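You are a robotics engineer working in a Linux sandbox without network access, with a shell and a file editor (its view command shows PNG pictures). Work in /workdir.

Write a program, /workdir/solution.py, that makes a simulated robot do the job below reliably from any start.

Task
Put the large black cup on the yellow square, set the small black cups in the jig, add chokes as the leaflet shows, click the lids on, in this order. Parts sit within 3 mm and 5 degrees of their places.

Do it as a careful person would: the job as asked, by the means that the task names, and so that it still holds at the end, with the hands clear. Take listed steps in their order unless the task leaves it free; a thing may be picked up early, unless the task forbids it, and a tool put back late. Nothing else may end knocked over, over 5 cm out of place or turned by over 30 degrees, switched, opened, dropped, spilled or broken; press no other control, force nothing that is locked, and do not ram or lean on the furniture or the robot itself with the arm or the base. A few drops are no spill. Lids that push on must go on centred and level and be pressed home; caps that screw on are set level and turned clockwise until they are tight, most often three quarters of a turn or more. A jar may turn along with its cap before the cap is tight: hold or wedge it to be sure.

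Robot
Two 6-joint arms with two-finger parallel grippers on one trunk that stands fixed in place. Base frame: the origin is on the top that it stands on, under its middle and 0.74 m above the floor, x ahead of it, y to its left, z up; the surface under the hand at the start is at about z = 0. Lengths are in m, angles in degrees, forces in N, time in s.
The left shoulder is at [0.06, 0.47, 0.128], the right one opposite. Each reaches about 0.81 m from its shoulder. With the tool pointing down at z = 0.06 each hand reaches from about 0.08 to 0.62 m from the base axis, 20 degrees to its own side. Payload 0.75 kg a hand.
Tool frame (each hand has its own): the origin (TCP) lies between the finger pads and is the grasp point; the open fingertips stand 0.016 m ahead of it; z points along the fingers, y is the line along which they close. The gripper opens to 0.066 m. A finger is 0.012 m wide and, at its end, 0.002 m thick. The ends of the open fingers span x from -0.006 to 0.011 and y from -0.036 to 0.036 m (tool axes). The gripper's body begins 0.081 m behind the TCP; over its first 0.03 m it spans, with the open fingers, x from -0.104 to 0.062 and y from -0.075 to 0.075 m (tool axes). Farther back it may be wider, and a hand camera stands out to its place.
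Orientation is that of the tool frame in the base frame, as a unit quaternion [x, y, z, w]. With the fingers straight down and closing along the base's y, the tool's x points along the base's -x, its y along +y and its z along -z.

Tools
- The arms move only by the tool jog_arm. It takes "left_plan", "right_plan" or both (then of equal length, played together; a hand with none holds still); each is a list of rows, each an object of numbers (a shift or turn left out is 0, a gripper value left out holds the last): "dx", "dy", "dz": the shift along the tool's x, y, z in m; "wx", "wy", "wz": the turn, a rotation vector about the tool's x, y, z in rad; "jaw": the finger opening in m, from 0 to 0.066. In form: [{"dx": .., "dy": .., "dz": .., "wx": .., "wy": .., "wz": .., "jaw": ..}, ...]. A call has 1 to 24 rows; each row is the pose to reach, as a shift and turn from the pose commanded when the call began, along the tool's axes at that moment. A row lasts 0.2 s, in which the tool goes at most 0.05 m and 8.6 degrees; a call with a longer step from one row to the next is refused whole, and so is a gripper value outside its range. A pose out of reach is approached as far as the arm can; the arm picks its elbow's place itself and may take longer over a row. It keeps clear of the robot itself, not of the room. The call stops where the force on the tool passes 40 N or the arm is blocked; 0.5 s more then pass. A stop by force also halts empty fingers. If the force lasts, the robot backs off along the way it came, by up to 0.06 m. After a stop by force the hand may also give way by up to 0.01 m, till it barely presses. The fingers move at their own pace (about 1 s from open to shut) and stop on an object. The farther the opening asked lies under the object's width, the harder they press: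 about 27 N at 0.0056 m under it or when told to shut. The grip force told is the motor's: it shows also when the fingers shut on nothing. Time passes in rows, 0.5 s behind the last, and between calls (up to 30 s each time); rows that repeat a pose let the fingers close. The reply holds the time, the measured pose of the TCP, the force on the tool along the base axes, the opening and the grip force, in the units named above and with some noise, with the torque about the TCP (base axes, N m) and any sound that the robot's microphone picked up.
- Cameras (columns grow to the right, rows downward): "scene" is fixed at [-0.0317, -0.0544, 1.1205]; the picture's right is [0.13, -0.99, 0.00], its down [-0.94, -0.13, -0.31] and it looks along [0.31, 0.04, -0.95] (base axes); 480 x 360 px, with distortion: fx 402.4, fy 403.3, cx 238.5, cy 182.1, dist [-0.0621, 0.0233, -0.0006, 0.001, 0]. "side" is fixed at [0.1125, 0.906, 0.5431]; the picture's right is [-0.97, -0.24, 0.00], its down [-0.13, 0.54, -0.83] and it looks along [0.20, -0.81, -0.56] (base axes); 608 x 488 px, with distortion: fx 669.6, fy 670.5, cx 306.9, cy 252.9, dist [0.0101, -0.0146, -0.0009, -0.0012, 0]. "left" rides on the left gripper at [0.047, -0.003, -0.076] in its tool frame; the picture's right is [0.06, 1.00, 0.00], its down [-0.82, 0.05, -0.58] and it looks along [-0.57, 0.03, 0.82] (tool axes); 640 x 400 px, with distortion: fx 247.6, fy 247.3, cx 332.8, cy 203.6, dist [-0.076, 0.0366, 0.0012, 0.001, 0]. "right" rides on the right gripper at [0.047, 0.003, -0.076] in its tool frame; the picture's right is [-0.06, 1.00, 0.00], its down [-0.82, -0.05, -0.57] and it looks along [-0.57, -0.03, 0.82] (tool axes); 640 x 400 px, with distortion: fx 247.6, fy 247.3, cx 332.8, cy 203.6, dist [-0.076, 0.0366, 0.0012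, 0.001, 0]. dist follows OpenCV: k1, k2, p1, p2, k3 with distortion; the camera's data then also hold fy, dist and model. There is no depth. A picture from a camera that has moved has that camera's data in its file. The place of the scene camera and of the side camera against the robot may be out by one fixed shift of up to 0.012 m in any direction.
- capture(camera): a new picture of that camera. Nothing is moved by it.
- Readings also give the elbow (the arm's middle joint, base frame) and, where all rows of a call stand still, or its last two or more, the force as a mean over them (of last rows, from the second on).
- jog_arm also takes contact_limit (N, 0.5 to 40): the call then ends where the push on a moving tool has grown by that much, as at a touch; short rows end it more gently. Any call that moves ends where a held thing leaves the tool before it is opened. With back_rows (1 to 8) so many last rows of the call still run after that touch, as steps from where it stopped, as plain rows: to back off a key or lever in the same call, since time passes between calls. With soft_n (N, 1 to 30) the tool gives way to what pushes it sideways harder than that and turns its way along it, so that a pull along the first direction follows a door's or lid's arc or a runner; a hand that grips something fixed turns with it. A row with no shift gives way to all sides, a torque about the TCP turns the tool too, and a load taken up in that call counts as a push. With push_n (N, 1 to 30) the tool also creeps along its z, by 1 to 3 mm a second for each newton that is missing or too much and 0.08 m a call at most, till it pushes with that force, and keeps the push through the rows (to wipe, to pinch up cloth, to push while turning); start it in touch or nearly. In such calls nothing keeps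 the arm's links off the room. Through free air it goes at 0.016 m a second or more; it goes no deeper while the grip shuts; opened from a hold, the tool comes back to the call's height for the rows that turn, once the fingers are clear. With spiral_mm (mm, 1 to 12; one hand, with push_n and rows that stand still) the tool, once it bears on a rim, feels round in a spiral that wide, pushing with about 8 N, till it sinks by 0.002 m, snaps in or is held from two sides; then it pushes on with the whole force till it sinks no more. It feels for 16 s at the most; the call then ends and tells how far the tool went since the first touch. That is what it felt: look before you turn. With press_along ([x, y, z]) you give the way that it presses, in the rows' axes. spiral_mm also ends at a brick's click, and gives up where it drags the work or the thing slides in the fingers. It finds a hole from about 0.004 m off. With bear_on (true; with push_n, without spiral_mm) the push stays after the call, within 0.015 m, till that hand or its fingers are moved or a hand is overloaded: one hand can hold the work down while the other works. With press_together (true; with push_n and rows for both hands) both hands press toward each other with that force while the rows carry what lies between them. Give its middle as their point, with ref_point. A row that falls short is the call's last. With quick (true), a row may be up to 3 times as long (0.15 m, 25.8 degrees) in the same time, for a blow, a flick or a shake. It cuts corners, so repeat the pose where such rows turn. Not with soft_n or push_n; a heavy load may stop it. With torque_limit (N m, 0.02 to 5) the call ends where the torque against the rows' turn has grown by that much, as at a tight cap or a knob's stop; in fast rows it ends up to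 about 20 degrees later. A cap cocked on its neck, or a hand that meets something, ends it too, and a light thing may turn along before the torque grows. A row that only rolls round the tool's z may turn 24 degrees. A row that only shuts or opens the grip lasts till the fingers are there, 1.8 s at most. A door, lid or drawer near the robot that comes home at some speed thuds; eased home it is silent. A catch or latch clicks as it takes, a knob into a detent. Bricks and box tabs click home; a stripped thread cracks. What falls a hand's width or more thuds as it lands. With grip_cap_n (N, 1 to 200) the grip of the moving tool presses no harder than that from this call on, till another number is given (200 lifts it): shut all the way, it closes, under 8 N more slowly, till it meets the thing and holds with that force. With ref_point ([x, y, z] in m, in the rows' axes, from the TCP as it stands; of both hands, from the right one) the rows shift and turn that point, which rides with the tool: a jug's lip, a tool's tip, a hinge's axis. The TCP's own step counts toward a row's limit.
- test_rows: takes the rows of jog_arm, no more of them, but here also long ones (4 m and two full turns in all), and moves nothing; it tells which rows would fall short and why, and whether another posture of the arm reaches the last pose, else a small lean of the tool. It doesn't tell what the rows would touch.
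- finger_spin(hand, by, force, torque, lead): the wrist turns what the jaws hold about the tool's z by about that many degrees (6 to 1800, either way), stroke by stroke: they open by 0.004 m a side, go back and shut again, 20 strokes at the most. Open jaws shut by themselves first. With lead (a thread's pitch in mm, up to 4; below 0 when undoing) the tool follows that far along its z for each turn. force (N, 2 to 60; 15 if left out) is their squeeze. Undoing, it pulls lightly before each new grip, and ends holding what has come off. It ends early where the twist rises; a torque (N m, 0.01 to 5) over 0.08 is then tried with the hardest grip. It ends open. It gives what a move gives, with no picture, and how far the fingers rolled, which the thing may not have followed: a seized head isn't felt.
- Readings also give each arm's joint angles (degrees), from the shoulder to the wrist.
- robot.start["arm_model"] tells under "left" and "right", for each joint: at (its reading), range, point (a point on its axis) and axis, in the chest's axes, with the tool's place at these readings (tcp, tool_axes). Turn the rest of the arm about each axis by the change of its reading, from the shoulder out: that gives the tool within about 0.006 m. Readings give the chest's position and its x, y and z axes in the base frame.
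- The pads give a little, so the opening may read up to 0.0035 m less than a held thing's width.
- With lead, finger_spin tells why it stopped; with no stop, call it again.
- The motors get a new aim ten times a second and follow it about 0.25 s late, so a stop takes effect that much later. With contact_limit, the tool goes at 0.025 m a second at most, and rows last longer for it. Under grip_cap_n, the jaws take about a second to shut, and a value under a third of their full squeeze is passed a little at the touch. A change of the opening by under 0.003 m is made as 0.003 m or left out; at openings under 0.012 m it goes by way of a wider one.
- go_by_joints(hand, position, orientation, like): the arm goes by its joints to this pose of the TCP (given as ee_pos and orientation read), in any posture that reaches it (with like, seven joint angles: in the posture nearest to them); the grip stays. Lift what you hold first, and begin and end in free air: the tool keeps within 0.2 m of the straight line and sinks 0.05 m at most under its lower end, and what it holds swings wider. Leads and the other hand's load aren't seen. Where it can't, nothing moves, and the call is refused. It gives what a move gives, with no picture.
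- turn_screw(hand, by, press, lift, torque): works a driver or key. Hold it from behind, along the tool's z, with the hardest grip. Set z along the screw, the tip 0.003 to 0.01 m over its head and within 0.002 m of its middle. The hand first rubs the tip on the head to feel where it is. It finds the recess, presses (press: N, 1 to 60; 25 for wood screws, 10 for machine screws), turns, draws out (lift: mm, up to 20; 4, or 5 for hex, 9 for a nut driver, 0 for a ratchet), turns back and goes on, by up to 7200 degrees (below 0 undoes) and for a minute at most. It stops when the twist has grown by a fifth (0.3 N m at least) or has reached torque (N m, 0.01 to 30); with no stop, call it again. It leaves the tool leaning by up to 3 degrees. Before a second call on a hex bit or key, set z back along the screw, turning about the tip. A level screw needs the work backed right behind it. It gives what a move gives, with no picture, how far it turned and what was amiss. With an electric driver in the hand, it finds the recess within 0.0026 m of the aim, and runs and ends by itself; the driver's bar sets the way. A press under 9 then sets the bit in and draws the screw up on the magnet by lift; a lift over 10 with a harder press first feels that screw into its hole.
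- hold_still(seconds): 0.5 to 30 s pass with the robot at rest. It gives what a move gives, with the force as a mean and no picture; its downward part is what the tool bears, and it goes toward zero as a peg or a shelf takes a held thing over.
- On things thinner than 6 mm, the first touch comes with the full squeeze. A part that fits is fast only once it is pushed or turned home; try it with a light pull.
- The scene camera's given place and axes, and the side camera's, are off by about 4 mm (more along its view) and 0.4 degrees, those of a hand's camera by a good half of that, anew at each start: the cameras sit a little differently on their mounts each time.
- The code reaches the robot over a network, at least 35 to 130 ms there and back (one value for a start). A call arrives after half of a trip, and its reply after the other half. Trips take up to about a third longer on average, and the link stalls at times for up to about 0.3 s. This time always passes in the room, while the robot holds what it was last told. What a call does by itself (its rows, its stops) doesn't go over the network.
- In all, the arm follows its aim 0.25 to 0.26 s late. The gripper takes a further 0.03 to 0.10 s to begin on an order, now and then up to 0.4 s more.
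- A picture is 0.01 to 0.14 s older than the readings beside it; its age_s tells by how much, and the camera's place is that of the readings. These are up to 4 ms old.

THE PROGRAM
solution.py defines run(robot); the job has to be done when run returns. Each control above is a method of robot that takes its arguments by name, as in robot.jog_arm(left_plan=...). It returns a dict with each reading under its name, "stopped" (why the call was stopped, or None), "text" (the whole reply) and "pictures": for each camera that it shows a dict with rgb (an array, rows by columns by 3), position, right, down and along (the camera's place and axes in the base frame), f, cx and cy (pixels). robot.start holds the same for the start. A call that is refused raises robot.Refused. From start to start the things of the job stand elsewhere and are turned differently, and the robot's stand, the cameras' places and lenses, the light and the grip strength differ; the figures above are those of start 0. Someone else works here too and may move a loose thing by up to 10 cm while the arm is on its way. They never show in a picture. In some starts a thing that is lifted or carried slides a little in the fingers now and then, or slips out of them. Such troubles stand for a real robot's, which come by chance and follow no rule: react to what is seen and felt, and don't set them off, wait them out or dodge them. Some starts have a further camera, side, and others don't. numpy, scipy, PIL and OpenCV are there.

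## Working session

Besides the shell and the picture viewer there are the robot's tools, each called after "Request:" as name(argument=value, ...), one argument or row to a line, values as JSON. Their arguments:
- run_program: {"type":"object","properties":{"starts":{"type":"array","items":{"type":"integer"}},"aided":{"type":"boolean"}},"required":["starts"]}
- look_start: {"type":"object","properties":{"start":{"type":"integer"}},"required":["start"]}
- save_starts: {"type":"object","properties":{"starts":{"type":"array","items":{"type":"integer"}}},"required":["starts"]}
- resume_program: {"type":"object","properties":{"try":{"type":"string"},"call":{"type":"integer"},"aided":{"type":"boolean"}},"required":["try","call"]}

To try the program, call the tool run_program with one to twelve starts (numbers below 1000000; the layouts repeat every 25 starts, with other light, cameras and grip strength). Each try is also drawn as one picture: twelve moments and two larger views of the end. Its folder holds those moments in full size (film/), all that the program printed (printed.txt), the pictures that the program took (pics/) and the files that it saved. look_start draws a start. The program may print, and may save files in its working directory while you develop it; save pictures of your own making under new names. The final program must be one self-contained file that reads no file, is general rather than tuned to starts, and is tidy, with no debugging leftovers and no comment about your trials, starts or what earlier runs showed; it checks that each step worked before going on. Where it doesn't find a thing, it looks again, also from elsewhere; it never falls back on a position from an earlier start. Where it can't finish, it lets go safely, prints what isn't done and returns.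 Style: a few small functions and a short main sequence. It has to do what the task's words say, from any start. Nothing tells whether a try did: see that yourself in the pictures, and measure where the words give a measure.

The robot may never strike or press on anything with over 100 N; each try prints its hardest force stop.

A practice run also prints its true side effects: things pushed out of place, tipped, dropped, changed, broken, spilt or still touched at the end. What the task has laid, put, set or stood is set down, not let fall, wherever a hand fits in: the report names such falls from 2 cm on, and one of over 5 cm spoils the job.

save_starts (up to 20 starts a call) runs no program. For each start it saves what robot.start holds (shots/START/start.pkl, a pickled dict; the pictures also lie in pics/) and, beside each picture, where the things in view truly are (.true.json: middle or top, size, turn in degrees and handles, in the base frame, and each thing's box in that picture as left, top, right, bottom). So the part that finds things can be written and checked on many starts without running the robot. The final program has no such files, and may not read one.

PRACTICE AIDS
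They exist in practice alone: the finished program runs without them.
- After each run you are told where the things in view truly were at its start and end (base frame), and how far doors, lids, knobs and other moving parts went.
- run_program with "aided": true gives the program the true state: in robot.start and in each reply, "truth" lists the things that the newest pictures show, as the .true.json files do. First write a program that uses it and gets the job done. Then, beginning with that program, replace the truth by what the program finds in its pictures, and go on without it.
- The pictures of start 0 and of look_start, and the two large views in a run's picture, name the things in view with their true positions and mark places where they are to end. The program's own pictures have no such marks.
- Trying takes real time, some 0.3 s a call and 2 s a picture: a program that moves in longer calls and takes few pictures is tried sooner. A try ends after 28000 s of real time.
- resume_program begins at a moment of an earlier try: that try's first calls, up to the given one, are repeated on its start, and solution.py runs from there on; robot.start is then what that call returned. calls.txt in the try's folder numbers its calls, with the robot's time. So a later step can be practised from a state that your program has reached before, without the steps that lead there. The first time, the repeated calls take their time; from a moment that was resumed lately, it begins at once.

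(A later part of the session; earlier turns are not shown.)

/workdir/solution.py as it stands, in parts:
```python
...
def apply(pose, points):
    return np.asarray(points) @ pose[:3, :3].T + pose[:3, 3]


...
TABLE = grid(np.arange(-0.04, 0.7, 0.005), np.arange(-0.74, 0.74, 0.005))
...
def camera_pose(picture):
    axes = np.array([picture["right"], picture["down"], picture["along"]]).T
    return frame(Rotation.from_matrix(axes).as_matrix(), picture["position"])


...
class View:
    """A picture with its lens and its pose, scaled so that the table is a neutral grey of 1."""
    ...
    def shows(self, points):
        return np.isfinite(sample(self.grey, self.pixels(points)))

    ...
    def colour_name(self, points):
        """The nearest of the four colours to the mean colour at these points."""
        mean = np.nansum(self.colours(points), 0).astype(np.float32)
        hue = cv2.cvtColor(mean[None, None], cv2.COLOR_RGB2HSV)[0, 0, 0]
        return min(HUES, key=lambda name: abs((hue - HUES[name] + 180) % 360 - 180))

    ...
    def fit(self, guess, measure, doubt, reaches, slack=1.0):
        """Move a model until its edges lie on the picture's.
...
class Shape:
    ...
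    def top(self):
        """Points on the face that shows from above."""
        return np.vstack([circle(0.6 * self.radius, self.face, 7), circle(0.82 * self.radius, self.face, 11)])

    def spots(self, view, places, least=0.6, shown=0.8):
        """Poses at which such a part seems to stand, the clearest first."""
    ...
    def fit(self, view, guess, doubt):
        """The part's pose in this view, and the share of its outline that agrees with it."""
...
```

```bash
cd /workdir && sed -n 640,945p solution.py
```

```text
        ends = [SHOULDER[self.side] + cube, elbow[:3, 3] + 1.5 * cube, wrist[:3, 3] + cube]
        hand = np.vstack([grid((-0.03, 0.05), (-0.08, 0.08), (-0.12, -0.06)),
                          grid((-0.12,), (-0.035, 0.035), (-0.16, -0.08)), grid((0,), (-0.04, 0.04), (0.02,))])
        foot = np.vstack([circle(0.105, -0.125, 8), circle(0.06, 0, 8), grid((-0.2,), (-0.07, 0.07), (-0.125, -0.06))])
        return [SHOULDER[self.side] + foot, np.vstack(ends[:2]), np.vstack(ends[1:]), np.r_[ends[2], apply(tool, hand)]]

    def look(self):
        reply = self.robot.capture(camera=self.side)
        picture = reply["pictures"][self.side]
        fingers = [apply(self.pose, (FINGER + (0, self.width / 2, 0)) * (1, sign, 1)) for sign in (1, -1)]
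        view = View(picture, self.pose @ self.mount, fingers)
        return view


def calibrate(arms, jig, sightings):
    """Fit joint offsets, camera mounts and the jig's pose to the band edges in the hands' pictures."""
    doubt = np.r_[[0.02, 0.02, 0.0005, 5 * RAD],
                  np.tile(np.r_[RAD * np.array([0.7, 0.7, 0.7, 2, 2, 3]), [0.002] * 3, [0.3 * RAD] * 3], 2)]
    rough = jig.pose

    def misses(scaled):
        x = scaled * doubt
        jig.pose = rough @ shift(*x[:3]) @ turn("z", x[3])
        for arm, own in zip(arms, x[4:].reshape(2, 12)):
            arm.offset, arm.mount = own[:6], arm.given_mount @ twist(own[6:])
        out = [scaled]
        for arm, reading, view, (points, found, normals) in sightings:
            view.pose = forward(arm.side, reading + arm.offset) @ arm.mount
            out.append(0.3 * ((view.pixels(apply(jig.pose, points)) - found) * normals).sum(1))
        return np.concatenate(out)
    left = misses(least_squares(misses, np.zeros(len(doubt)), loss="soft_l1").x)[len(doubt):] / 0.3
    return np.median(abs(left))


# ---------------------------------------------------------------- planning

# The hand as balls (x, y, z, radius) in the tool frame; obstacles as upright cylinders (x, y, radius, top).
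FINGER_BALLS = np.array([(0.005, 0.001, 0.012, 0.005), (0.004, 0.003, -0.002, 0.009), (0.002, 0.008, -0.025, 0.016),
                         (0, 0.012, -0.055, 0.024)])
BODY_BALLS = np.array([(0, 0.055, -0.095, 0.028), (0, -0.055, -0.095, 0.028), (0, 0, -0.105, 0.045),
                       (0.048, 0, -0.085, 0.022), (-0.078, 0, -0.115, 0.037), (0, 0, -0.2, 0.05)])
ROBOT_FEET = [(0, 0, 0.05, 0.1), (0, 0, 0.025, 0.25)] + [(x, y, radius, top) for x, y, _ in SHOULDER.values()
                                                        for radius, top in ((0.105, 0.006), (0.065, 0.16))]
WALL_X, WALL_Y = 0.76, -0.7
KEEP_OUT = 0.125        # the robot keeps its hand about so far from the middle of that arm's foot


def clearance(side, q, jaw, obstacles, cargo=np.zeros((0, 4))):
    """The least gap between the hand, with what it carries, and the obstacles."""
    finger = FINGER_BALLS + (0, jaw / 2, 0, 0)
    balls = np.vstack([finger, finger * (1, -1, 1, 1), BODY_BALLS, cargo])
    middles = apply(forward(side, q), balls[:, :3])
    beside = np.linalg.norm(middles[:, None, :2] - obstacles[:, :2], axis=2) - obstacles[:, 2]
    above = middles[:, 2:] - obstacles[:, 3]
    gaps = np.hypot(beside.clip(0), above.clip(0)) + np.maximum(beside, above).clip(None, 0)
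    gaps = np.minimum(gaps.min(1), np.minimum(WALL_X - middles[:, 0], middles[:, 1] - WALL_Y)) - balls[:, 3]
    from_foot = np.linalg.norm(middles - (*SHOULDER[side][:2], 0.03), axis=1) - balls[:, 3]
    own = from_foot[:len(balls) - len(cargo)].min() - KEEP_OUT
    return min(gaps.min(), max(own, 0.007 + 0.65 * own))


def crowding(gap):
    return np.inf if gap < 0.004 else (max(0.02 - gap, 0) / 0.008)**2


def strain(q):
    """How awkward a posture is; infinite beyond what the joints do well."""
    waist, lean, bend, roll, pitch, spin = q / RAD
    if lean > 68 or not 22 < bend < 160 or abs(roll) > 100 or not 14 < pitch < 120 or abs(spin) > 160:
        return np.inf
    stretched = (max(55 - bend, 0) / 22)**2 + (max(30 - pitch, 0) / 12)**2
    return stretched + 0.4 * (spin / 90)**4 + 0.3 * (spin / 90)**2 + 0.3 * (roll / 60)**2


def best_turn(arm, place, hold, shape, obstacles):
    """Cost and tool pose of the best way round to hold a part at a place; hold is the tool in the part's frame."""
    best = np.inf, None
    for yaw in bearing(arm.side, place) + np.arange(-165, 180, 15) * RAD:
        tool = frame(at=place[:3, 3]) @ turn("z", yaw) @ hold
        postures = [joints(arm.side, shift(z=rise) @ tool) for rise in (0, 0.035)]
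        cost = max(map(strain, postures)) + sum(1.5 for q in arm.tried if abs(q - postures[0]).max() < 20 * RAD)
        if cost < best[0]:
            cost += crowding(min(clearance(arm.side, q, shape.wide, obstacles) for q in postures))
            best = min(best, (cost, tool), key=lambda option: option[0])
    return best


@dataclass
class Move:
    """How one arm takes a part and sets it down: the tool poses at both ends."""
    cost: float
    arm: Arm = None
    take: np.ndarray = None
    leave: np.ndarray = None


def plan_move(arms, shape, start, goal, obstacles):
    """The easiest move of an upright part from one place to another."""
    best = Move(np.inf)
    tilts = (0, 10, 20, 30, 40, 48, 55, 60) if shape.aside else (0, 8, -8, 15, -15, 22, -22, 29, 35)
    for arm, tilt, aside in product(arms, tilts, {shape.aside, -shape.aside}):
        lead = shape.aside and (shape.height - shape.tips) * np.tan(tilt * RAD) * 0.6
        height = shape.tips + 0.005 * abs(np.sin(tilt * RAD))
        hold = shift(lead, aside, height) @ facing(0, tilt * RAD) @ frame(at=-TIPS)
        cost, tools = (tilt / 18)**2, []
        for place in (start, goal):
            if cost < best.cost:
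                more, tool = best_turn(arm, place, hold, shape, obstacles)
                cost, tools = cost + more, tools + [tool]
        if cost < best.cost:
            best = Move(cost, arm, *tools)
    return best


def plan_path(side, start, goal, jaw, obstacles, cargo):
    """Joint angles from start to a tool pose: up, across and down, no higher than keeps it clear."""
    ends, options = (forward(side, start), goal), []
    for rise, pull in product((0, 0.02, 0.04, 0.07, 0.1, 0.14, 0.18), (0, 0.08)):
        top = max(end[2, 3] for end in ends) + rise
        raised = [shift(-pull * np.cos(bearing(side, end)), -pull * np.sin(bearing(side, end)), top - end[2, 3]) @ end
                  for end in ends]
        corners = np.array([start] + [joints(side, pose, 24 * RAD) for pose in raised + [goal]])
        corners[1:3, 4] = corners[1:3, 4].clip(None, 115 * RAD)
        path = np.vstack([np.linspace(one, other, 2 + int(abs(other - one).max() / (2.5 * RAD)))
                          for one, other in zip(corners, corners[1:])])
        gaps = np.array([clearance(side, q, jaw, obstacles, cargo) for q in path])
        gap = gaps.min() + max(0.02 - min(gaps[0], gaps[-1]), 0)
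        options.append((crowding(gap) + 10 * rise + 10 * pull, path))
        if gap > 0.02:
            break
    cost, path = min(options, key=lambda option: option[0])
    if np.isinf(cost):
        raise Trouble(f"no clear way for the {side} arm")
    return path


# ---------------------------------------------------------------- the work cell

# Views for an arm to calibrate on: turn toward the middle, tilt, camera height, roll.
JIG_VIEWS = ((20, 10, 0.2, 0), (-10, 25, 0.24, 0), (-20, 5, 0.27, 10), (50, 35, 0.18, 0), (60, 15, 0.18, -10),
             (110, 25, 0.2, 0), (70, 10, 0.3, 0))
# Places for an arm to search from: turn toward the middle, distance from the shoulder.
LOOKOUTS = ((65, 0.42), (0, 0.3), (35, 0.42), (95, 0.36), (70, 0.24), (35, 0.24), (-20, 0.24))


def inward(arm):
    return -1 if arm.side == "left" else 1


def lookout(arm, angle, radius):
    x, y, _ = SHOULDER[arm.side]
    return shift(x, y) @ turn("z", inward(arm) * angle * RAD) @ shift(radius, 0, 0.25) @ facing(0, 12 * RAD)


def eye_on(arm, place, height, tool):
    """The tool pose, turned like tool, whose camera looks at a place from this height, clear of the fingers."""
    ray = tool[:3, :3] @ (-0.27, 0, 0.96)
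    return frame(tool[:3, :3], place[:3, 3] + ray * height / ray[2] - tool[:3, :3] @ arm.mount[:3, 3])


class Cell:
    """The arms, and what is known of the things on the table."""

    def __init__(self, robot):
        self.robot = robot
        self.arms = [Arm(robot, side) for side in SHOULDER]
        self.scene_pose = camera_pose(robot.start["pictures"]["scene"])
        self.jig = self.square = self.leaflet = None
        self.loose = []                                 # parts on the table
        self.stacks = {colour: [] for colour in HUES}   # parts in each nest
        self.ghosts = []                                # parts that a close look did not confirm

    def obstacles(self, *but):
        """Cylinders round everything but the parts and nests named."""
        found = ROBOT_FEET + [(*part.pose[:2, 3], part.shape.radius, part.pose[2, 3] + part.shape.height)
                              for part in self.loose if part not in but]
        if self.leaflet is not None:
            face = leaflet_face(np.linspace(-0.92, 0.92, 14), np.linspace(0, 0.9, 7))
            found += [(x, y, 0.025, z + 0.03) for x, y, z in apply(self.leaflet @ shift(0.022), face)]
        for colour, stack in self.stacks.items():
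            if self.jig and colour not in but:
                top = max([PLATE_TOP + NEST_HEIGHT] + [part.pose[2, 3] + part.shape.height for part in stack])
                found.append((*self.jig.nest(colour)[:2, 3], CUP.radius if stack else NEST_RADIUS, top))
        return np.array(found)

    def nearest_arm(self, place):
        return min(self.arms, key=lambda arm: np.linalg.norm(SHOULDER[arm.side] - place[:3, 3]))

    def travel(self, arm, goal, jaw=None):
        """Bring a hand to a pose by a clear way, with the other arm parked."""
        for other in self.arms:
            if other is not arm and apart(other.pose, lookout(other, 0, 0.24)) > 0.1:
                self.park(other)
        self.swing(arm, goal, jaw)

    def swing(self, arm, goal, jaw=None):
        cargo = np.zeros((0, 4))
        if arm.held:
            shape = arm.held.shape
            rims = apply(arm.grip, np.vstack([circle(shape.radius, z, 12) for z in (0, shape.face)]))
            cargo = np.c_[rims, np.zeros(len(rims))]
        arm.run(plan_path(arm.side, arm.q, goal, max(arm.width, jaw or 0), self.obstacles(), cargo), jaw=jaw)

    def park(self, arm):
        self.swing(arm, lookout(arm, 0, 0.24))

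    def look_at(self, arm, place, height):
        """A view of a place from a hand's camera, as steep as the arm allows."""
        obstacles, options = self.obstacles(), []
        for aside, tilt in product(np.arange(-60, 61, 20), np.arange(0, 61, 10)):
            tool = eye_on(arm, place, height, facing(bearing(arm.side, place) + aside * RAD, tilt * RAD))
            q = joints(arm.side, tool)
            gap = clearance(arm.side, q, OPEN, obstacles)
            options.append((strain(q) + crowding(gap - 0.015) + (tilt / 25)**2, tool))
        self.travel(arm, min(options, key=lambda option: option[0])[1], OPEN)
        return arm.look()

    def scene(self):
        reply = self.robot.capture(camera="scene")
        view = View(reply["pictures"]["scene"], self.scene_pose, [box for arm in self.arms for box in arm.outlines()])
        return view

    def sweep(self):
        """Ever more views of the table: from the scene camera, then from place to place with each hand."""
        yield self.scene()
        for (angle, radius), arm in product(LOOKOUTS, self.arms):
            self.travel(arm, lookout(arm, angle, radius), OPEN)
            yield self.scene()
            yield arm.look()

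    def find_fixtures(self):
        """Find the jig and the leaflet roughly."""
        for view in self.sweep():
            self.jig = self.jig or Jig.find(view)
            score, pose = spot_leaflet(view)
            if self.leaflet is None and score > 0.55:
                self.leaflet = pose
            if self.jig and self.leaflet is not None:
                return
        raise Trouble("the jig or the leaflet is not to be seen")

    def calibrate(self):
        """Show each hand's camera the jig from several sides, then fit the arms and the scene camera to it."""
        sightings = []
        for arm, (yaw, tilt, height, roll) in product(self.arms, JIG_VIEWS):
            tool = facing(inward(arm) * yaw * RAD, tilt * RAD) @ turn("x", -inward(arm) * roll * RAD)
            tool = eye_on(arm, self.jig.pose, height, tool)
            q = joints(arm.side, tool)
            if strain(q) < np.inf and clearance(arm.side, q, OPEN, self.obstacles()) > 0.04:
                self.travel(arm, tool, OPEN)
                view = arm.look()
                self.jig.slide(view, 60)
                edges = self.jig.fit(view, [0.02] * 3 + [0.1] * 3, (10, 6, 4, 3, 2))[1]
                if len(edges[0]) > 100:
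                    sightings.append((arm, arm.reading, view, edges))
        miss = calibrate(self.arms, self.jig, sightings)
        if miss > 0.6 or any(sum(seen[0] is arm for seen in sightings) < 3 for arm in self.arms):
            raise Trouble("the arms could not be calibrated on the jig")
        self.park(self.arms[1])
        view = self.scene()
        self.jig.slide(view, 12)
        self.scene_pose = view.pose
        score, pose = spot_leaflet(view)
        if score > 0.55:
            self.leaflet = pose

    def free(self, places, gap):
        """Which places are so far from all obstacles and from the jig's plate."""
        obstacles = self.obstacles()
        beside = np.linalg.norm(places[:, None, :2] - obstacles[:, :2], axis=2) - obstacles[:, 2]
        return (beside.min(1) > gap) & (abs(apply(inv(self.jig.pose), places)[:, :2]).max(1) > PLATE_HALF + gap)

    def missing(self, shape, colour=""):
        """How many parts of this kind are not accounted for."""
        known = self.loose + sum(self.stacks.values(), [])
        return (4 if shape in (CUP, LID) else 1) - sum((part.shape, part.colour) == (shape, colour) for part in known)

    def plausible(self, view, part):
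        """Whether a spot may be a missing part, and not a known thing, a picture on the leaflet or the square."""
        leaflet = view.pixels(apply(self.leaflet, leaflet_face((-1, 0, 1), (0, 0.5, 1)))).astype(np.float32)
        pixel = view.pixels(apply(part.pose, (0, 0, part.shape.face))).tolist()
        on_leaflet = cv2.pointPolygonTest(cv2.convexHull(leaflet), pixel, False) > 0
        on_square = self.square is not None and abs((inv(self.square) @ part.pose)[:2, 3]).max() < SQUARE_HALF
        ghosts = sum(ghost.shape is part.shape and apart(ghost.pose, part.pose) < 0.02 for ghost in self.ghosts)
        if on_leaflet or ghosts > 1 or (on_square and part.colour == "yellow"):
            return False
        return self.missing(part.shape, part.colour) > 0 and self.free(part.pose[:3, 3:].T, 0.45 * part.shape.radius)[0]

    def notice(self, view):
        """Add the square and the parts that the view shows and that are missing."""
        if self.square is None:
            score, pose = spot_square(view)
            self.square = pose if score > 0.6 else None
        eye = view.pose[:3, 3]
        places = TABLE[(np.linalg.norm(TABLE - eye, axis=1) < 1.9 * eye[2]) & view.shows(TABLE)]
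        for shape in (LARGE_CUP, CUP, CHOKE, LID):
            for spot in shape.spots(view, places, 0.5):
                part = Part(shape, spot, view.colour_name(apply(spot, shape.top())) if shape is CHOKE else "")
                if self.plausible(view, part):
                    pose, share = shape.fit(view, spot, ON_TABLE)
                    if share > shape.sure:
                        part.pose = frame(at=(*pose[:2, 3], 0))
                        self.loose.append(part)

    def take_stock(self):
        """Search until every part and the square are accounted for, or all lookouts are tried."""
```

```bash
cd /workdir && cat runs/029_start3121/printed.txt; echo; ls runs/029_start3121/pics | grep png | tr '\n' ' '; echo; head -c 1500 runs/029_start3121/calls.txt; echo; for d in runs/028_* runs/029_*; do echo "$d: $(tr '\n' '|' < $d/printed.txt)"; done
```

```text
Trouble: the small cup is not where it was
Done.

000_left.png 000_right.png 000_scene.png 000_side.png 007_scene.png 011_left.png 013_left.png 016_left.png 020_left.png 022_left.png 025_left.png 027_left.png 033_right.png 036_right.png 038_right.png 041_right.png 045_scene.png 046_scene.png 049_scene.png 053_right.png 056_right.png 058_right.png 061_right.png 068_right.png 070_right.png 091_right.png 093_right.png 095_right.png 102_right.png 104_right.png 124_right.png 127_left.png 134_left.png 137_left.png 139_left.png 141_left.png 145_left.png 147_left.png 161_left.png 165_left.png 169_left.png 171_left.png 173_left.png 175_left.png 180_left.png 182_left.png 197_left.png 201_left.png 204_left.png 206_left.png 208_left.png 211_left.png 214_left.png 216_left.png 229_left.png 234_left.png 236_left.png 238_left.png 240_left.png 242_left.png 245_left.png 248_left.png 261_left.png 266_left.png 269_left.png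 271_left.png 273_left.png 278_left.png 283_left.png 285_left.png 297_left.png 302_left.png 304_left.png 306_left.png 308_left.png 311_left.png 315_left.png 317_left.png 326_left.png 330_left.png 332_left.png 335_left.png 337_left.png 339_left.png 342_left.png 344_left.png 353_left.png 358_left.png 360_left.png 362_left.png 364_left.png 366_left.png 369_left.png 371_left.png 381_left.png 385_left.png 387_left.png 389_left.png 391_left.png 393_left.png 396_left.png 398_left.png 408_left.png 416_left.png 418_left.png 420_left.png 423_left.png 426_left.png 429_left.png 431_left.png 440_left.png 449_left.png 454_right.png 456_right.png 458_right.png 462_right.png 466_right.png 468_right.png 480_right.png 490_right.png 494_right.png 496_right.png 498_right.png 500_right.png 504_right.png 506_right.png 518_right.png 527_right.png 530_right.png 
1 0.8 s go_by_joints
2 1.5 s go_by_joints
3 3.9 s jog_arm
4 9.3 s jog_arm
5 10.7 s jog_arm
6 10.8 s capture
7 16.8 s jog_arm
8 18.0 s jog_arm
9 18.1 s capture
10 21.6 s jog_arm
11 21.6 s capture
12 24.1 s jog_arm
13 24.1 s capture
14 29.6 s jog_arm
15 30.4 s jog_arm
16 30.5 s capture
17 32.9 s jog_arm
18 33.0 s capture
19 37.7 s jog_arm
20 37.7 s capture
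21 42.0 s jog_arm
22 42.1 s capture
23 47.4 s jog_arm
24 52.8 s jog_arm
25 55.5 s jog_arm
26 55.6 s capture
27 58.3 s jog_arm
28 58.3 s capture
29 62.8 s jog_arm
30 62.9 s capture
31 67.2 s jog_arm
32 67.2 s capture
33 73.0 s jog_arm
34 75.2 s jog_arm
35 75.3 s capture
36 75.5 s capture
37 81.8 s jog_arm
38 81.9 s capture
39 87.3 s jog_arm
40 90.9 s jog_arm
41 91.0 s capture
42 93.5 s jog_arm
43 93.5 s capture
44 98.1 s jog_arm
45 98.2 s capture
46 100.1 s jog_arm
47 100.2 s capture
48 101.9 s jog_arm
49 102.8 s jog_arm
50 104.4 s jog_arm
51 105.8 s jog_arm
52 109.0 s jog_arm
53 109.1 s capture
54 110.7 s jog_arm
55 110.8 s capture
56 112.3 s jog_arm
57 113.3 s jog_arm
58 114.3 s jog_arm
59 115.3 s jog_arm
60 116.3 s jog_arm
61 117.2 s jog_arm
62 118.2 s jog_arm
63 119.2 s jog_arm
64 120.2 s jog_arm
65 121.1 s jog_arm
66 122.1 s jog_arm
67 123.1 s jog_arm
68 124.5 s jog_arm
69 125.8 s jog_arm
70 128.2 s jog_arm
71 131.2 s jog_arm
72 131.3 s capture
73 134.1 s jog_arm
74 134.2 s capture
75 136.1 s jog_arm
76 136.1 s capture
77 137.8 s jog_arm
78 138.8 s jog_arm
79 140.4 s jog_arm
80 141.7 s jog_arm
81 142.9 s jog_arm
82 143.0 
runs/028_start1000: Done.|
runs/028_start1101: Trouble: the large cup is not where it was|Trouble: the small cup is not where it was|Trouble: the small cup is not where it was|Done.|
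runs/028_start1202: Done.|
runs/028_start1303: Done.|
runs/028_start1404: Done.|
runs/028_start1505: Trouble: the small cup is not where it was|Done.|
runs/028_start1606: Trouble: the small cup is not where it was|Trouble: the small cup is not where it was|Done.|
runs/028_start1707: Done.|
runs/028_start1808: Done.|
runs/028_start1909: Done.|
runs/028_start2010: Trouble: the large cup is not where it was|Done.|
runs/028_start2111: Trouble: the small cup is not where it was|Done.|
runs/029_start2212: Trouble: the right arm stopped short: stopped in row 4 (right hand): the held thing left the tool; the commanded pose is now the measured one|Done.|
runs/029_start2313: Done.|
runs/029_start2414: Trouble: the small cup is not where it was|Done.|
runs/029_start2515: Trouble: the red choke is not where it was|Done.|
runs/029_start2616: Done.|
runs/029_start2717: Done.|
runs/029_start2818: Trouble: the left arm stopped short: stopped in row 6 (left hand): the held thing left the tool; the commanded pose is now the measured one|Done.|
runs/029_start2919: Done.|
runs/029_start3020: Trouble: the large cup is not where it was|Done.|
runs/029_start3121: Trouble: the small cup is not where it was|Done.|
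runs/029_start3222: Done.|
runs/029_start3323: Trouble: the blue choke is not where it was|Done.|
```

View /workdir/runs/029_start3121/film.png

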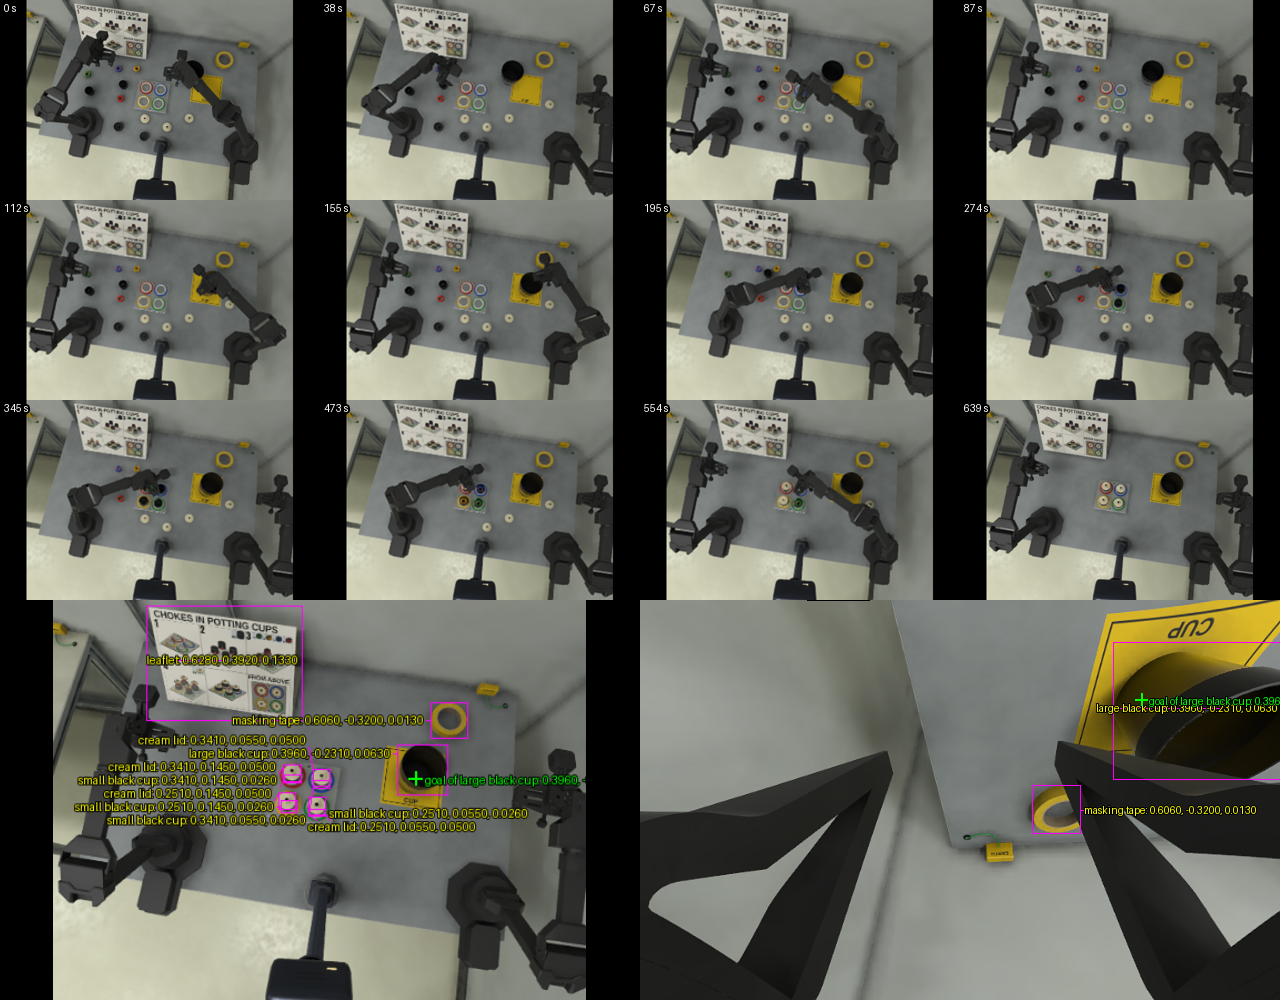

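```bash
cd /workdir && python -c "
import cv2,numpy as np
n=['358_left','381_left','385_left','408_left','416_left','418_left']
ims=[cv2.imread(f'runs/029_start3121/pics/{k}.png') for k in n]
for k,i in zip(n,ims): cv2.putText(i,k,(5,20),0,0.7,(0,255,255),2)
cv2.imwrite('v/chk3121.png',np.vstack([np.hstack(ims[:2]),np.hstack(ims[2:4]),np.hstack(ims[4:])]))
"; ls runs/028_start1000/pics | grep scene.png | tr '\n' ' '
```

```text
000_scene.png 006_scene.png 048_scene.png 049_scene.png 052_scene.png 058_scene.png 063_scene.png 066_scene.png 069_scene.png 074_scene.png 080_scene.png 087_scene.png 093_scene.png 098_scene.png 102_scene.png 106_scene.png 110_scene.png 113_scene.png 147_scene.png 151_scene.png 155_scene.png 159_scene.png 162_scene.png 165_scene.png 169_scene.png 174_scene.png 180_scene.png 185_scene.png 189_scene.png 193_scene.png 197_scene.png 201_scene.png 204_scene.png 208_scene.png 211_scene.png 215_scene.png 219_scene.png 222_scene.png 225_scene.png 229_scene.png 234_scene.png 240_scene.png 245_scene.png 249_scene.png 253_scene.png 257_scene.png 261_scene.png 264_scene.png 297_scene.png 302_scene.png 306_scene.png 310_scene.png 313_scene.png 316_scene.png 320_scene.png 325_scene.png 331_scene.png 336_scene.png 340_scene.png 344_scene.png 348_scene.png 352_scene.png 355_scene.png 391_scene.png 
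```

View /workdir/v/chk3121.png

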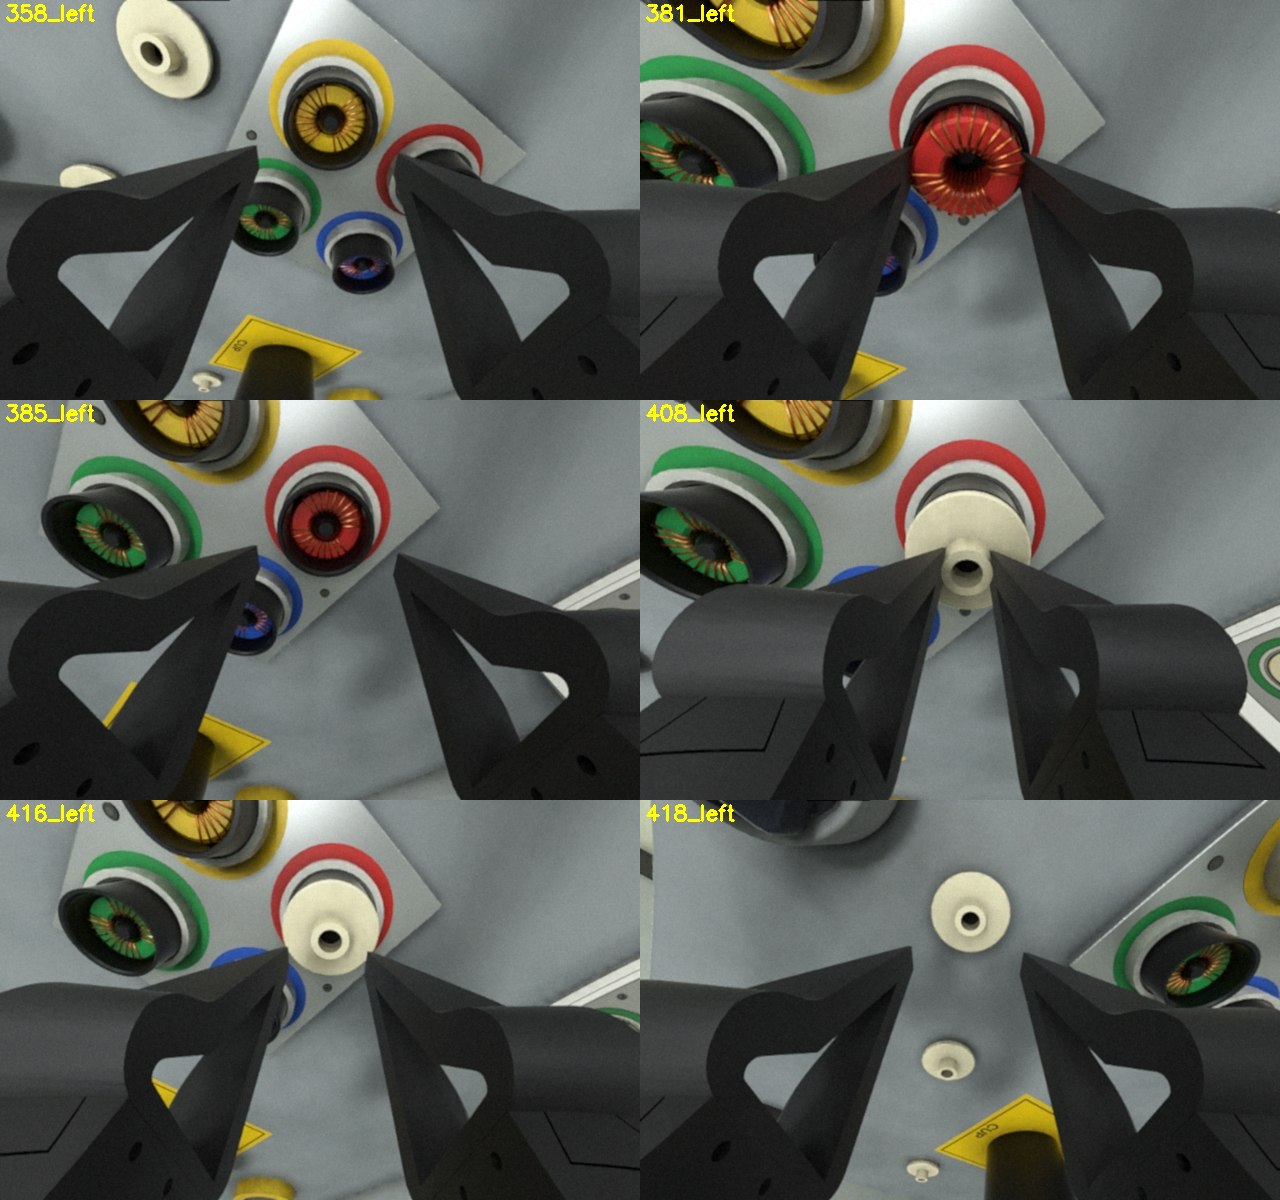

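View /workdir/runs/028_start1000/film.png

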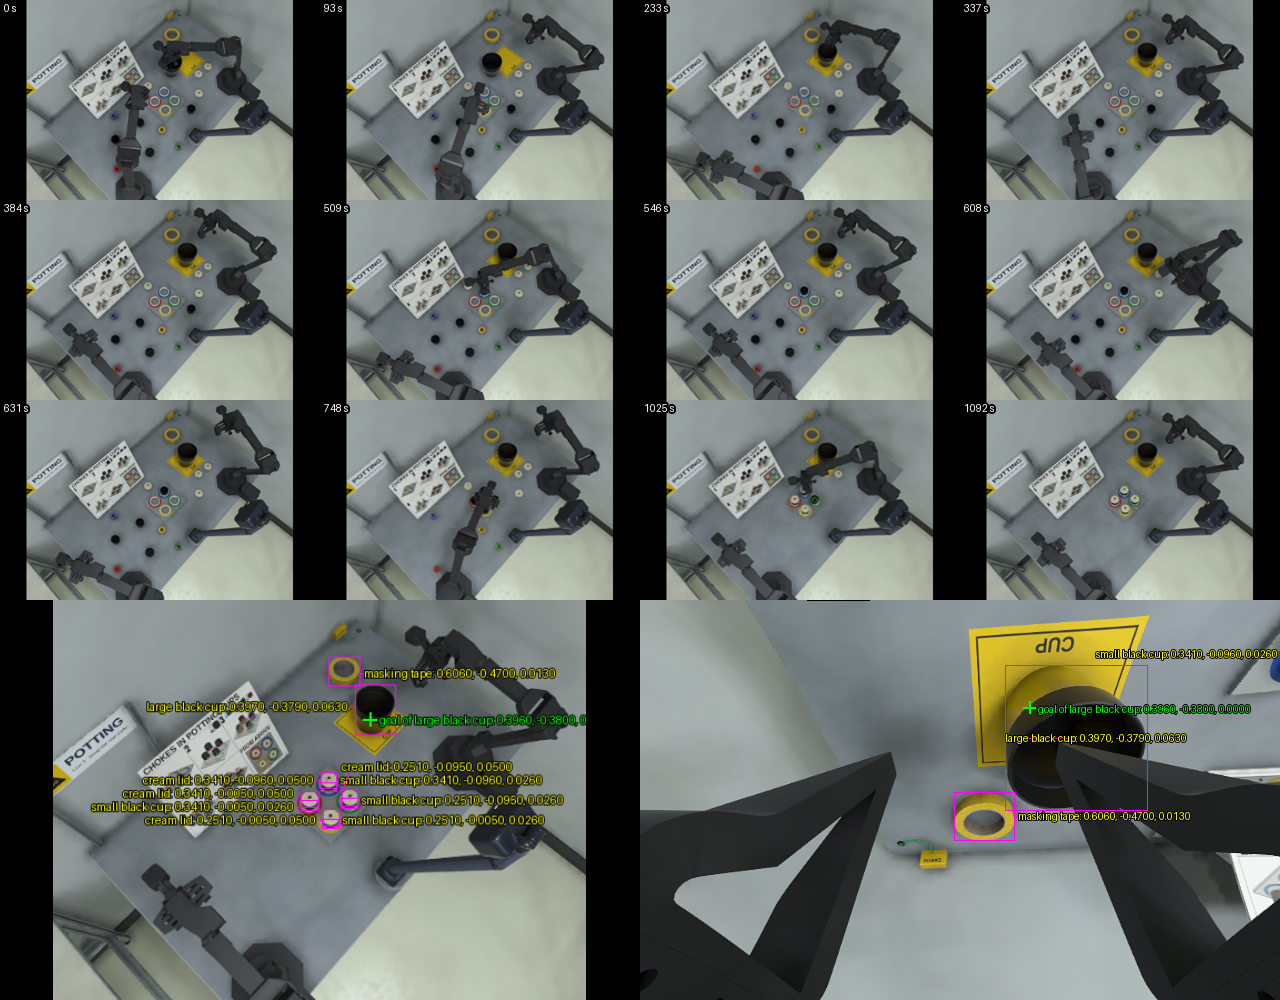

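```bash
cd /workdir && cat build.sh final.sh; cat src/z_debug.py; grep -n "note(" src/*.py | head -50; ls shots | tr '\n' ' '
```

```text
#!/bin/sh
cat src/[a-y]_*.py src/z_debug.py > solution.py
#!/bin/sh
cat src/[a-y]_*.py | grep -v '#D$' > solution.py


import pickle as _pk, time as _time
np.set_printoptions(precision=4, suppress=True, linewidth=170)
LOG = []
def note(*a):
    with open('notes.txt', 'a') as f: print(f"[{len(LOG)-1}]", *a, file=f)
def record(kind, arm, view=None, **kw):
    e = dict(kind=kind, side=arm.side, reading=arm.reading.copy(), aim=None if arm.aim is None else arm.aim.copy(), offset=arm.offset.copy(), mount=arm.mount.copy(), way=arm.way.copy(), width=arm.width,
             grip=None if arm.held is None else arm.grip.copy(), reply={k: v for k, v in arm.reply.items() if k not in ('pictures', 'arm_model', 'truth', 'text')}, **kw)
    if view is not None:
        e['pic'] = {k: v for k, v in view.picture.items() if k != 'rgb'}; e['pose'] = view.pose.copy(); e['png'] = cv2.imencode('.png', view.picture['rgb'])[1].tobytes()
    LOG.append(e)
    if kind == 'jog' and arm.reply.get('heard'): note('heard', arm.reply['heard'])
def mm(v): return np.round(np.asarray(v) * 1000, 1)
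def deg(v): return np.round(np.degrees(v), 1)
NAMES = {'large cup': 'large black cup', 'small cup': 'small black cup', 'lid': 'cream lid'}
def log_fit(what, part, pose, share, *more):
    e = LOG[-1]; e.setdefault('fits', []).append((what, part.shape.name, part.colour, pose.copy(), share))
    name = NAMES.get(part.shape.name, f'{part.colour} choke'); c = apply(pose, (0, 0, part.shape.height / 2))
    ts = [t for t in e.get('truth') or [] if t['name'] == name]; tr = ''
    if ts:
        t = min(ts, key=lambda t: np.linalg.norm(c - t['centre'])); tr = f"| vs truth {mm(c - t['centre'])} tilt {t.get('tilt')}"
    note(' ', what, part, mm(pose[:3, 3]), f'{share:.2f}', *more, tr)
def log_err(what, arm, goal): note(' ', what, mm(untwist(inv(goal) @ arm.pose)[:3]))
def log_move(part, move, *more):
    note('MOVE', part, *more, move.arm.side, f'cost {move.cost:.1f} tilt {np.degrees(np.arccos(-move.take[2, 2])):.0f}', deg(joints(move.arm.side, move.take)).round(), deg(joints(move.arm.side, move.leave)).round())
def finish(cell):
    _pk.dump(LOG, open('log.pkl', 'wb'))
    note('cpu', round(_time.process_time()), 'clock', cell.arms[0].reply['clock'])
src/c_things.py:128:        note("jig", score, mm(pose[:3, 3]), list(nests))  #D
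src/d_arm.py:109:                note("SHORT", reply["stopped"], [f"{k}: {v}" for k, v in reply.items() if "out of reach" in k])  #D
src/d_arm.py:158:            note("    step", mm(height), mm((self.pose @ self.grip)[:3, 3] - place))  #D
src/f_cell.py:103:            note("leaflet", score, mm(pose[:3, 3]), deg(untwist(pose)[5]))  #D
src/f_cell.py:122:                note(arm.side, yaw, len(edges[0]))  #D
src/f_cell.py:126:        note("calibrated", miss, mm(self.jig.pose[:3, 3]), [(deg(a.offset), mm(a.mount[:3, 3])) for a in self.arms])  #D
src/f_cell.py:163:            note("square", round(score, 2), mm(pose[:2, 3]))  #D
src/f_cell.py:172:                    note("noticed" if share > shape.sure else "rejected", part, round(share, 2), mm(pose[:2, 3]))  #D
src/g_steps.py:77:        note("  line up", mm((arm.pose @ arm.grip - goal)[:3, 3]))  #D
src/g_steps.py:92:    if arm.width < part.shape.span + 0.009: note("WEDGED", arm.width)  #D
src/g_steps.py:117:    note("  jig", len(edges[0]), mm((cell.jig.nest(colour, pose) - cell.jig.nest(colour))[:3, 3]))  #D
src/g_steps.py:126:        note("  press", force, mm((arm.pose - forward(arm.side, q))[:3, 3]), arm.reply.get(arm.side + "_mean force"), arm.heard)  #D
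src/g_steps.py:157:        note("  down", mm(off[:3]), deg(off[3:5]))  #D
src/g_steps.py:225:    note("  square", len(edges[0]), mm(square[:3, 3]))  #D
src/g_steps.py:233:    note("large cup off", mm((square - cup.pose)[:2, 3]))  #D
src/g_steps.py:321:            note("TROUBLE", why)  #D
src/z_debug.py:6:def note(*a):
src/z_debug.py:14:    if kind == 'jog' and arm.reply.get('heard'): note('heard', arm.reply['heard'])
src/z_debug.py:24:    note(' ', what, part, mm(pose[:3, 3]), f'{share:.2f}', *more, tr)
src/z_debug.py:25:def log_err(what, arm, goal): note(' ', what, mm(untwist(inv(goal) @ arm.pose)[:3]))
src/z_debug.py:27:    note('MOVE', part, *more, move.arm.side, f'cost {move.cost:.1f} tilt {np.degrees(np.arccos(-move.take[2, 2])):.0f}', deg(joints(move.arm.side, move.take)).round(), deg(joints(move.arm.side, move.leave)).round())
src/z_debug.py:30:    note('cpu', round(_time.process_time()), 'clock', cell.arms[0].reply['clock'])
0 1 10 11 12 13 14 15 16 17 18 19 2 20 21 22 23 24 25 26 27 28 29 3 30 31 32 33 34 35 36 37 38 39 4 5 6 7 8 9 
```

```bash
cd /workdir && cat runs/028_start1000/pics/147_scene.json; echo; cat > chk1000.py <<'E'
import json,sys,numpy as np,cv2
import solution as S
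def load(d,n):
    p=json.load(open(f'{d}/pics/{n}.json')); p['rgb']=cv2.imread(f'{d}/pics/{n}.png')[...,::-1].copy(); return p
d='runs/028_start1000'
for n in sys.argv[1:]:
    p=load(d,n); v=S.View(p,S.camera_pose(p))
    eye=v.pose[:3,3]
    places=S.TABLE[(np.linalg.norm(S.TABLE-eye,axis=1)<1.9*eye[2])&v.shows(S.TABLE)]
    print(n)
    for sh in (S.LARGE_CUP,S.CUP,S.CHOKE,S.LID):
        for sp in sh.spots(v,places,0.5):
            pose,share=sh.fit(v,sp,S.ON_TABLE)
            print('  ',sh.name,v.colour_name(S.apply(sp,sh.top())) if sh is S.CHOKE else '',np.round(pose[:2,3],3),round(share,2),'OK' if share>sh.sure else 'rej')
E
python chk1000.py 147_scene 211_scene 391_scene
```

```text
{"position": [-0.0699, 0.3898, 1.415], "right": [-0.7366, -0.6763, 0.0], "down": [-0.6275, 0.6835, -0.373], "along": [0.2523, -0.2747, -0.9278], "f": 420.5, "cx": 238.5, "cy": 182.1, "fy": 421.5, "dist": [-0.0621, 0.0233, -0.0006, 0.001, 0], "model": "radial", "age_s": 0.026}
147_scene
   large cup  [ 0.387 -0.381] 1.0 OK
   large cup  [ 0.463 -0.59 ] 0.22 rej
   large cup  [ 0.085 -0.396] 0.25 rej
   small cup  [0.334 0.34 ] 0.85 OK
   small cup  [ 0.124 -0.119] 0.62 OK
   small cup  [0.127 0.256] 0.93 OK
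   small cup  [0.298 0.165] 0.68 OK
   small cup  [ 0.601 -0.645] 0.51 OK
   small cup  [0.694 0.085] 0.54 OK
   choke yellow [0.172 0.102] 1.0 OK
   choke red [0.207 0.456] 1.0 OK
   choke blue [0.457 0.245] 1.0 OK
   choke green [0.026 0.111] 1.0 OK
   choke yellow [ 0.563 -0.437] 0.47 rej
   choke yellow [ 0.546 -0.453] 0.5 rej
   lid  [ 0.24  -0.446] 1.0 OK
   lid  [ 0.158 -0.246] 1.0 OK
   lid  [ 0.443 -0.058] 1.0 OK
   lid  [ 0.251 -0.357] 0.95 OK
   lid  [ 0.542 -0.002] 0.46 rej
   lid  [0.402 0.668] 0.24 rej
211_scene
   large cup  [ 0.387 -0.381] 1.0 OK
   large cup  [ 0.453 -0.635] 0.33 rej
   small cup  [ 0.123 -0.119] 0.62 OK
   small cup  [0.334 0.34 ] 0.93 OK
   small cup  [0.127 0.256] 0.93 OK
   small cup  [0.298 0.163] 0.53 OK
   small cup  [ 0.386 -0.729] 0.62 OK
   small cup  [ 0.416 -0.546] 0.6 OK
   small cup  [0.693 0.085] 0.56 OK
   small cup  [0.469 0.618] 0.49 rej
   small cup  [0.383 0.044] 0.48 rej
   choke blue [0.458 0.245] 1.0 OK
   choke yellow [0.172 0.103] 1.0 OK
   choke green [0.026 0.111] 1.0 OK
   choke red [0.206 0.455] 0.64 OK
   choke yellow [ 0.563 -0.437] 0.48 rej
   lid  [ 0.443 -0.058] 1.0 OK
   lid  [ 0.158 -0.246] 1.0 OK
   lid  [ 0.24  -0.446] 1.0 OK
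   lid  [ 0.251 -0.356] 0.95 OK
   lid  [ 0.545 -0.003] 0.51 rej
391_scene
   large cup  [ 0.387 -0.381] 1.0 OK
   large cup  [ 0.316 -0.686] 0.45 OK
   small cup  [0.299 0.164] 0.81 OK
   small cup  [ 0.309 -0.241] 0.35 rej
   small cup  [ 0.362 -0.716] 0.43 rej
   small cup  [0.694 0.085] 0.55 OK
   small cup  [0.469 0.618] 0.49 rej
   small cup  [-0.022 -0.611] 0.44 rej
   choke blue [0.458 0.245] 1.0 OK
   choke red [0.207 0.456] 1.0 OK
   choke green [0.026 0.111] 1.0 OK
   choke yellow [0.172 0.103] 0.67 OK
   choke yellow [ 0.563 -0.437] 0.47 rej
   lid  [ 0.443 -0.058] 1.0 OK
   lid  [ 0.158 -0.246] 1.0 OK
   lid  [ 0.24  -0.446] 1.0 OK
   lid  [ 0.544 -0.003] 0.53 rej
   lid  [ 0.251 -0.357] 0.95 OK
```

```bash
cd /workdir && ./build.sh && md5sum solution.py
```

```text
29659ea6c1df3a664a4ce1bfa0f703ec  solution.py
```

Request:
run_program(
  starts=[1000],
  aided=true,
)

```text
start 1000: the program ran to its end; ended at 1108 s after 702 calls; force stops 0; side effects: none; picture: runs/030_start1000/film.png
truly, at the start (base frame, m): large black cup middle [0.419, -0.251, 0.063], turned 44.0 degrees; yellow square top [0.396, -0.38, 0.0], turned -90.0 degrees; small black cup middle [0.308, 0.164, 0.018], turned 111.0 degrees; red choke middle [0.213, 0.456, 0.011], turned 98.0 degrees; small black cup middle [0.137, 0.255, 0.018], turned -170.0 degrees; blue choke middle [0.464, 0.246, 0.011], turned -92.0 degrees; small black cup middle [0.134, -0.121, 0.018], turned -160.0 degrees; yellow choke middle [0.18, 0.104, 0.011], turned -144.0 degrees; small black cup middle [0.342, 0.34, 0.018], turned -46.0 degrees; green choke middle [0.035, 0.112, 0.011], turned 83.0 degrees; cream lid middle [0.168, -0.246, 0.012], turned -180.0 degrees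; cream lid middle [0.452, -0.057, 0.012], turned -148.0 degrees; cream lid middle [0.251, -0.446, 0.012], turned 66.0 degrees; cream lid middle [0.262, -0.356, 0.012], turned -32.0 degrees; leaflet middle [0.62, 0.116, 0.133], turned -91.0 degrees; masking tape middle [0.606, -0.47, 0.013], turned -90.0 degrees
truly, at the end (base frame, m): large black cup middle [0.396, -0.379, 0.063], turned 27.0 degrees; yellow square top [0.396, -0.38, 0.0], turned -90.0 degrees; small black cup middle [0.341, -0.005, 0.026], turned 103.0 degrees; red choke middle [0.341, -0.004, 0.023], turned -49.0 degrees; small black cup middle [0.251, -0.004, 0.026], turned -167.0 degrees; blue choke middle [0.34, -0.095, 0.023], turned -128.0 degrees; small black cup middle [0.34, -0.095, 0.026], turned 175.0 degrees; yellow choke middle [0.25, -0.005, 0.023], turned -141.0 degrees; small black cup middle [0.251, -0.095, 0.026], turned -94.0 degrees; green choke middle [0.252, -0.095, 0.023], turned 94.0 degrees; cream lid middle [0.341, -0.005, 0.05], turned 175.0 degrees; cream lid middle [0.34, -0.095, 0.05], turned -141.0 degrees; cream lid middle [0.251, -0.004, 0.05], turned 170.0 degrees; cream lid middle [0.251, -0.095, 0.05], turned -88.0 degrees; masking tape middle [0.606, -0.47, 0.013], turned -90.0 degrees
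Done.
```

```bash
cd /workdir && ./final.sh && md5sum solution.py && grep -E "noticed|rejected|MOVE|leaflet|square |TROUBLE" runs/030_start1000/notes.txt | head -80
```

```text
1a1fade899d2f121bbdac7c4286201b2  solution.py
[2] leaflet 0.8968380637318321 [520. 105.   0.] 0.0
[35] square 0.74 [ 395. -380.]
[35] noticed large cup 0.99 [ 414.3 -248.5]
[35] noticed small cup 0.61 [ 128.5 -114.1]
[35] noticed small cup 0.76 [338.5 344.5]
[35] noticed small cup 0.69 [303.5 169.1]
[35] noticed small cup 0.93 [132.2 260.7]
[35] noticed blue choke 1.0 [462.8 250. ]
[35] noticed yellow choke 1.0 [177.1 107.2]
[35] noticed green choke 1.0 [ 31.3 115.3]
[35] noticed lid 1.0 [448.7 -53.5]
[35] noticed lid 1.0 [ 245.6 -440.5]
[35] noticed lid 0.94 [ 256.8 -351.1]
[35] noticed lid 1.0 [ 163.7 -241.3]
[93]   square 94 [ 393.3 -379.1    2.6]
[95] MOVE large cup right cost 0.0 tilt 0 [40. 24. 83.  0. 73. -6.] [ 26.  11. 100.   0.  69.  -4.]
[181]   square 64 [ 392.9 -378.9    2.4]
[239] MOVE small cup blue right cost 0.0 tilt 0 [ 79.  23. 102.   0.  55.  -0.] [54. 40. 74.  0. 67. -0.]
[329] MOVE small cup green left cost 1.0 tilt 15 [-24.   6. 126.  -0.  33.   0.] [-72.  55.  48.   0.  63.  -0.]
[379] noticed red choke 1.0 [211.8 460.4]
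[379] MOVE small cup red left cost 0.2 tilt 8 [-51.  22. 103.   0.  46.   0.] [-60.  50.  56.  -0.  66.   0.]
[411] MOVE small cup yellow left cost 0.0 tilt 0 [-71.  -0. 131.  -0.  49.  -0.] [-69.  48.  59.  -0.  73.  -0.]
[441] MOVE blue choke blue left cost 2.1 tilt 22 [-29.  28. 100.   0.  30.  -0.] [-64.  57.  42.  -0.  59.   0.]
[468] MOVE green choke green left cost 1.1 tilt 15 [-97.  16. 116.   8.  34. -24.] [-72.  54.  46.   0.  65.  -0.]
[500] MOVE red choke red left cost 1.9 tilt 15 [ -8.   0. 136.   3.  59.   9.] [-66.  53.  49.  15.  77.  96.]
[530] MOVE yellow choke yellow left cost 0.0 tilt 0 [-72.  27.  98.   0.  55.   0.] [-69.  47.  57.  -0.  76.   0.]
[558] MOVE lid red right cost 0.2 tilt 8 [ 66.   1. 132.  -0.  38.  -0.] [59. 47. 57.  0. 68. -0.]
[596] MOVE lid yellow right cost 0.1 tilt 0 [  8.  -5. 138.  -0.  47.  44.] [68. 45. 60. -0. 75. -0.]
[628] MOVE lid blue right cost 0.4 tilt 8 [47. 56. 48. -0. 68. -0.] [54. 33. 81.  0. 59.  0.]
[660] MOVE lid green right cost 0.6 tilt 8 [ 40.   3. 131. -11.  48. -74.] [64. 35. 77.  0. 76. -0.]
[697]   square 64 [ 393.  -378.9    2.5]
```

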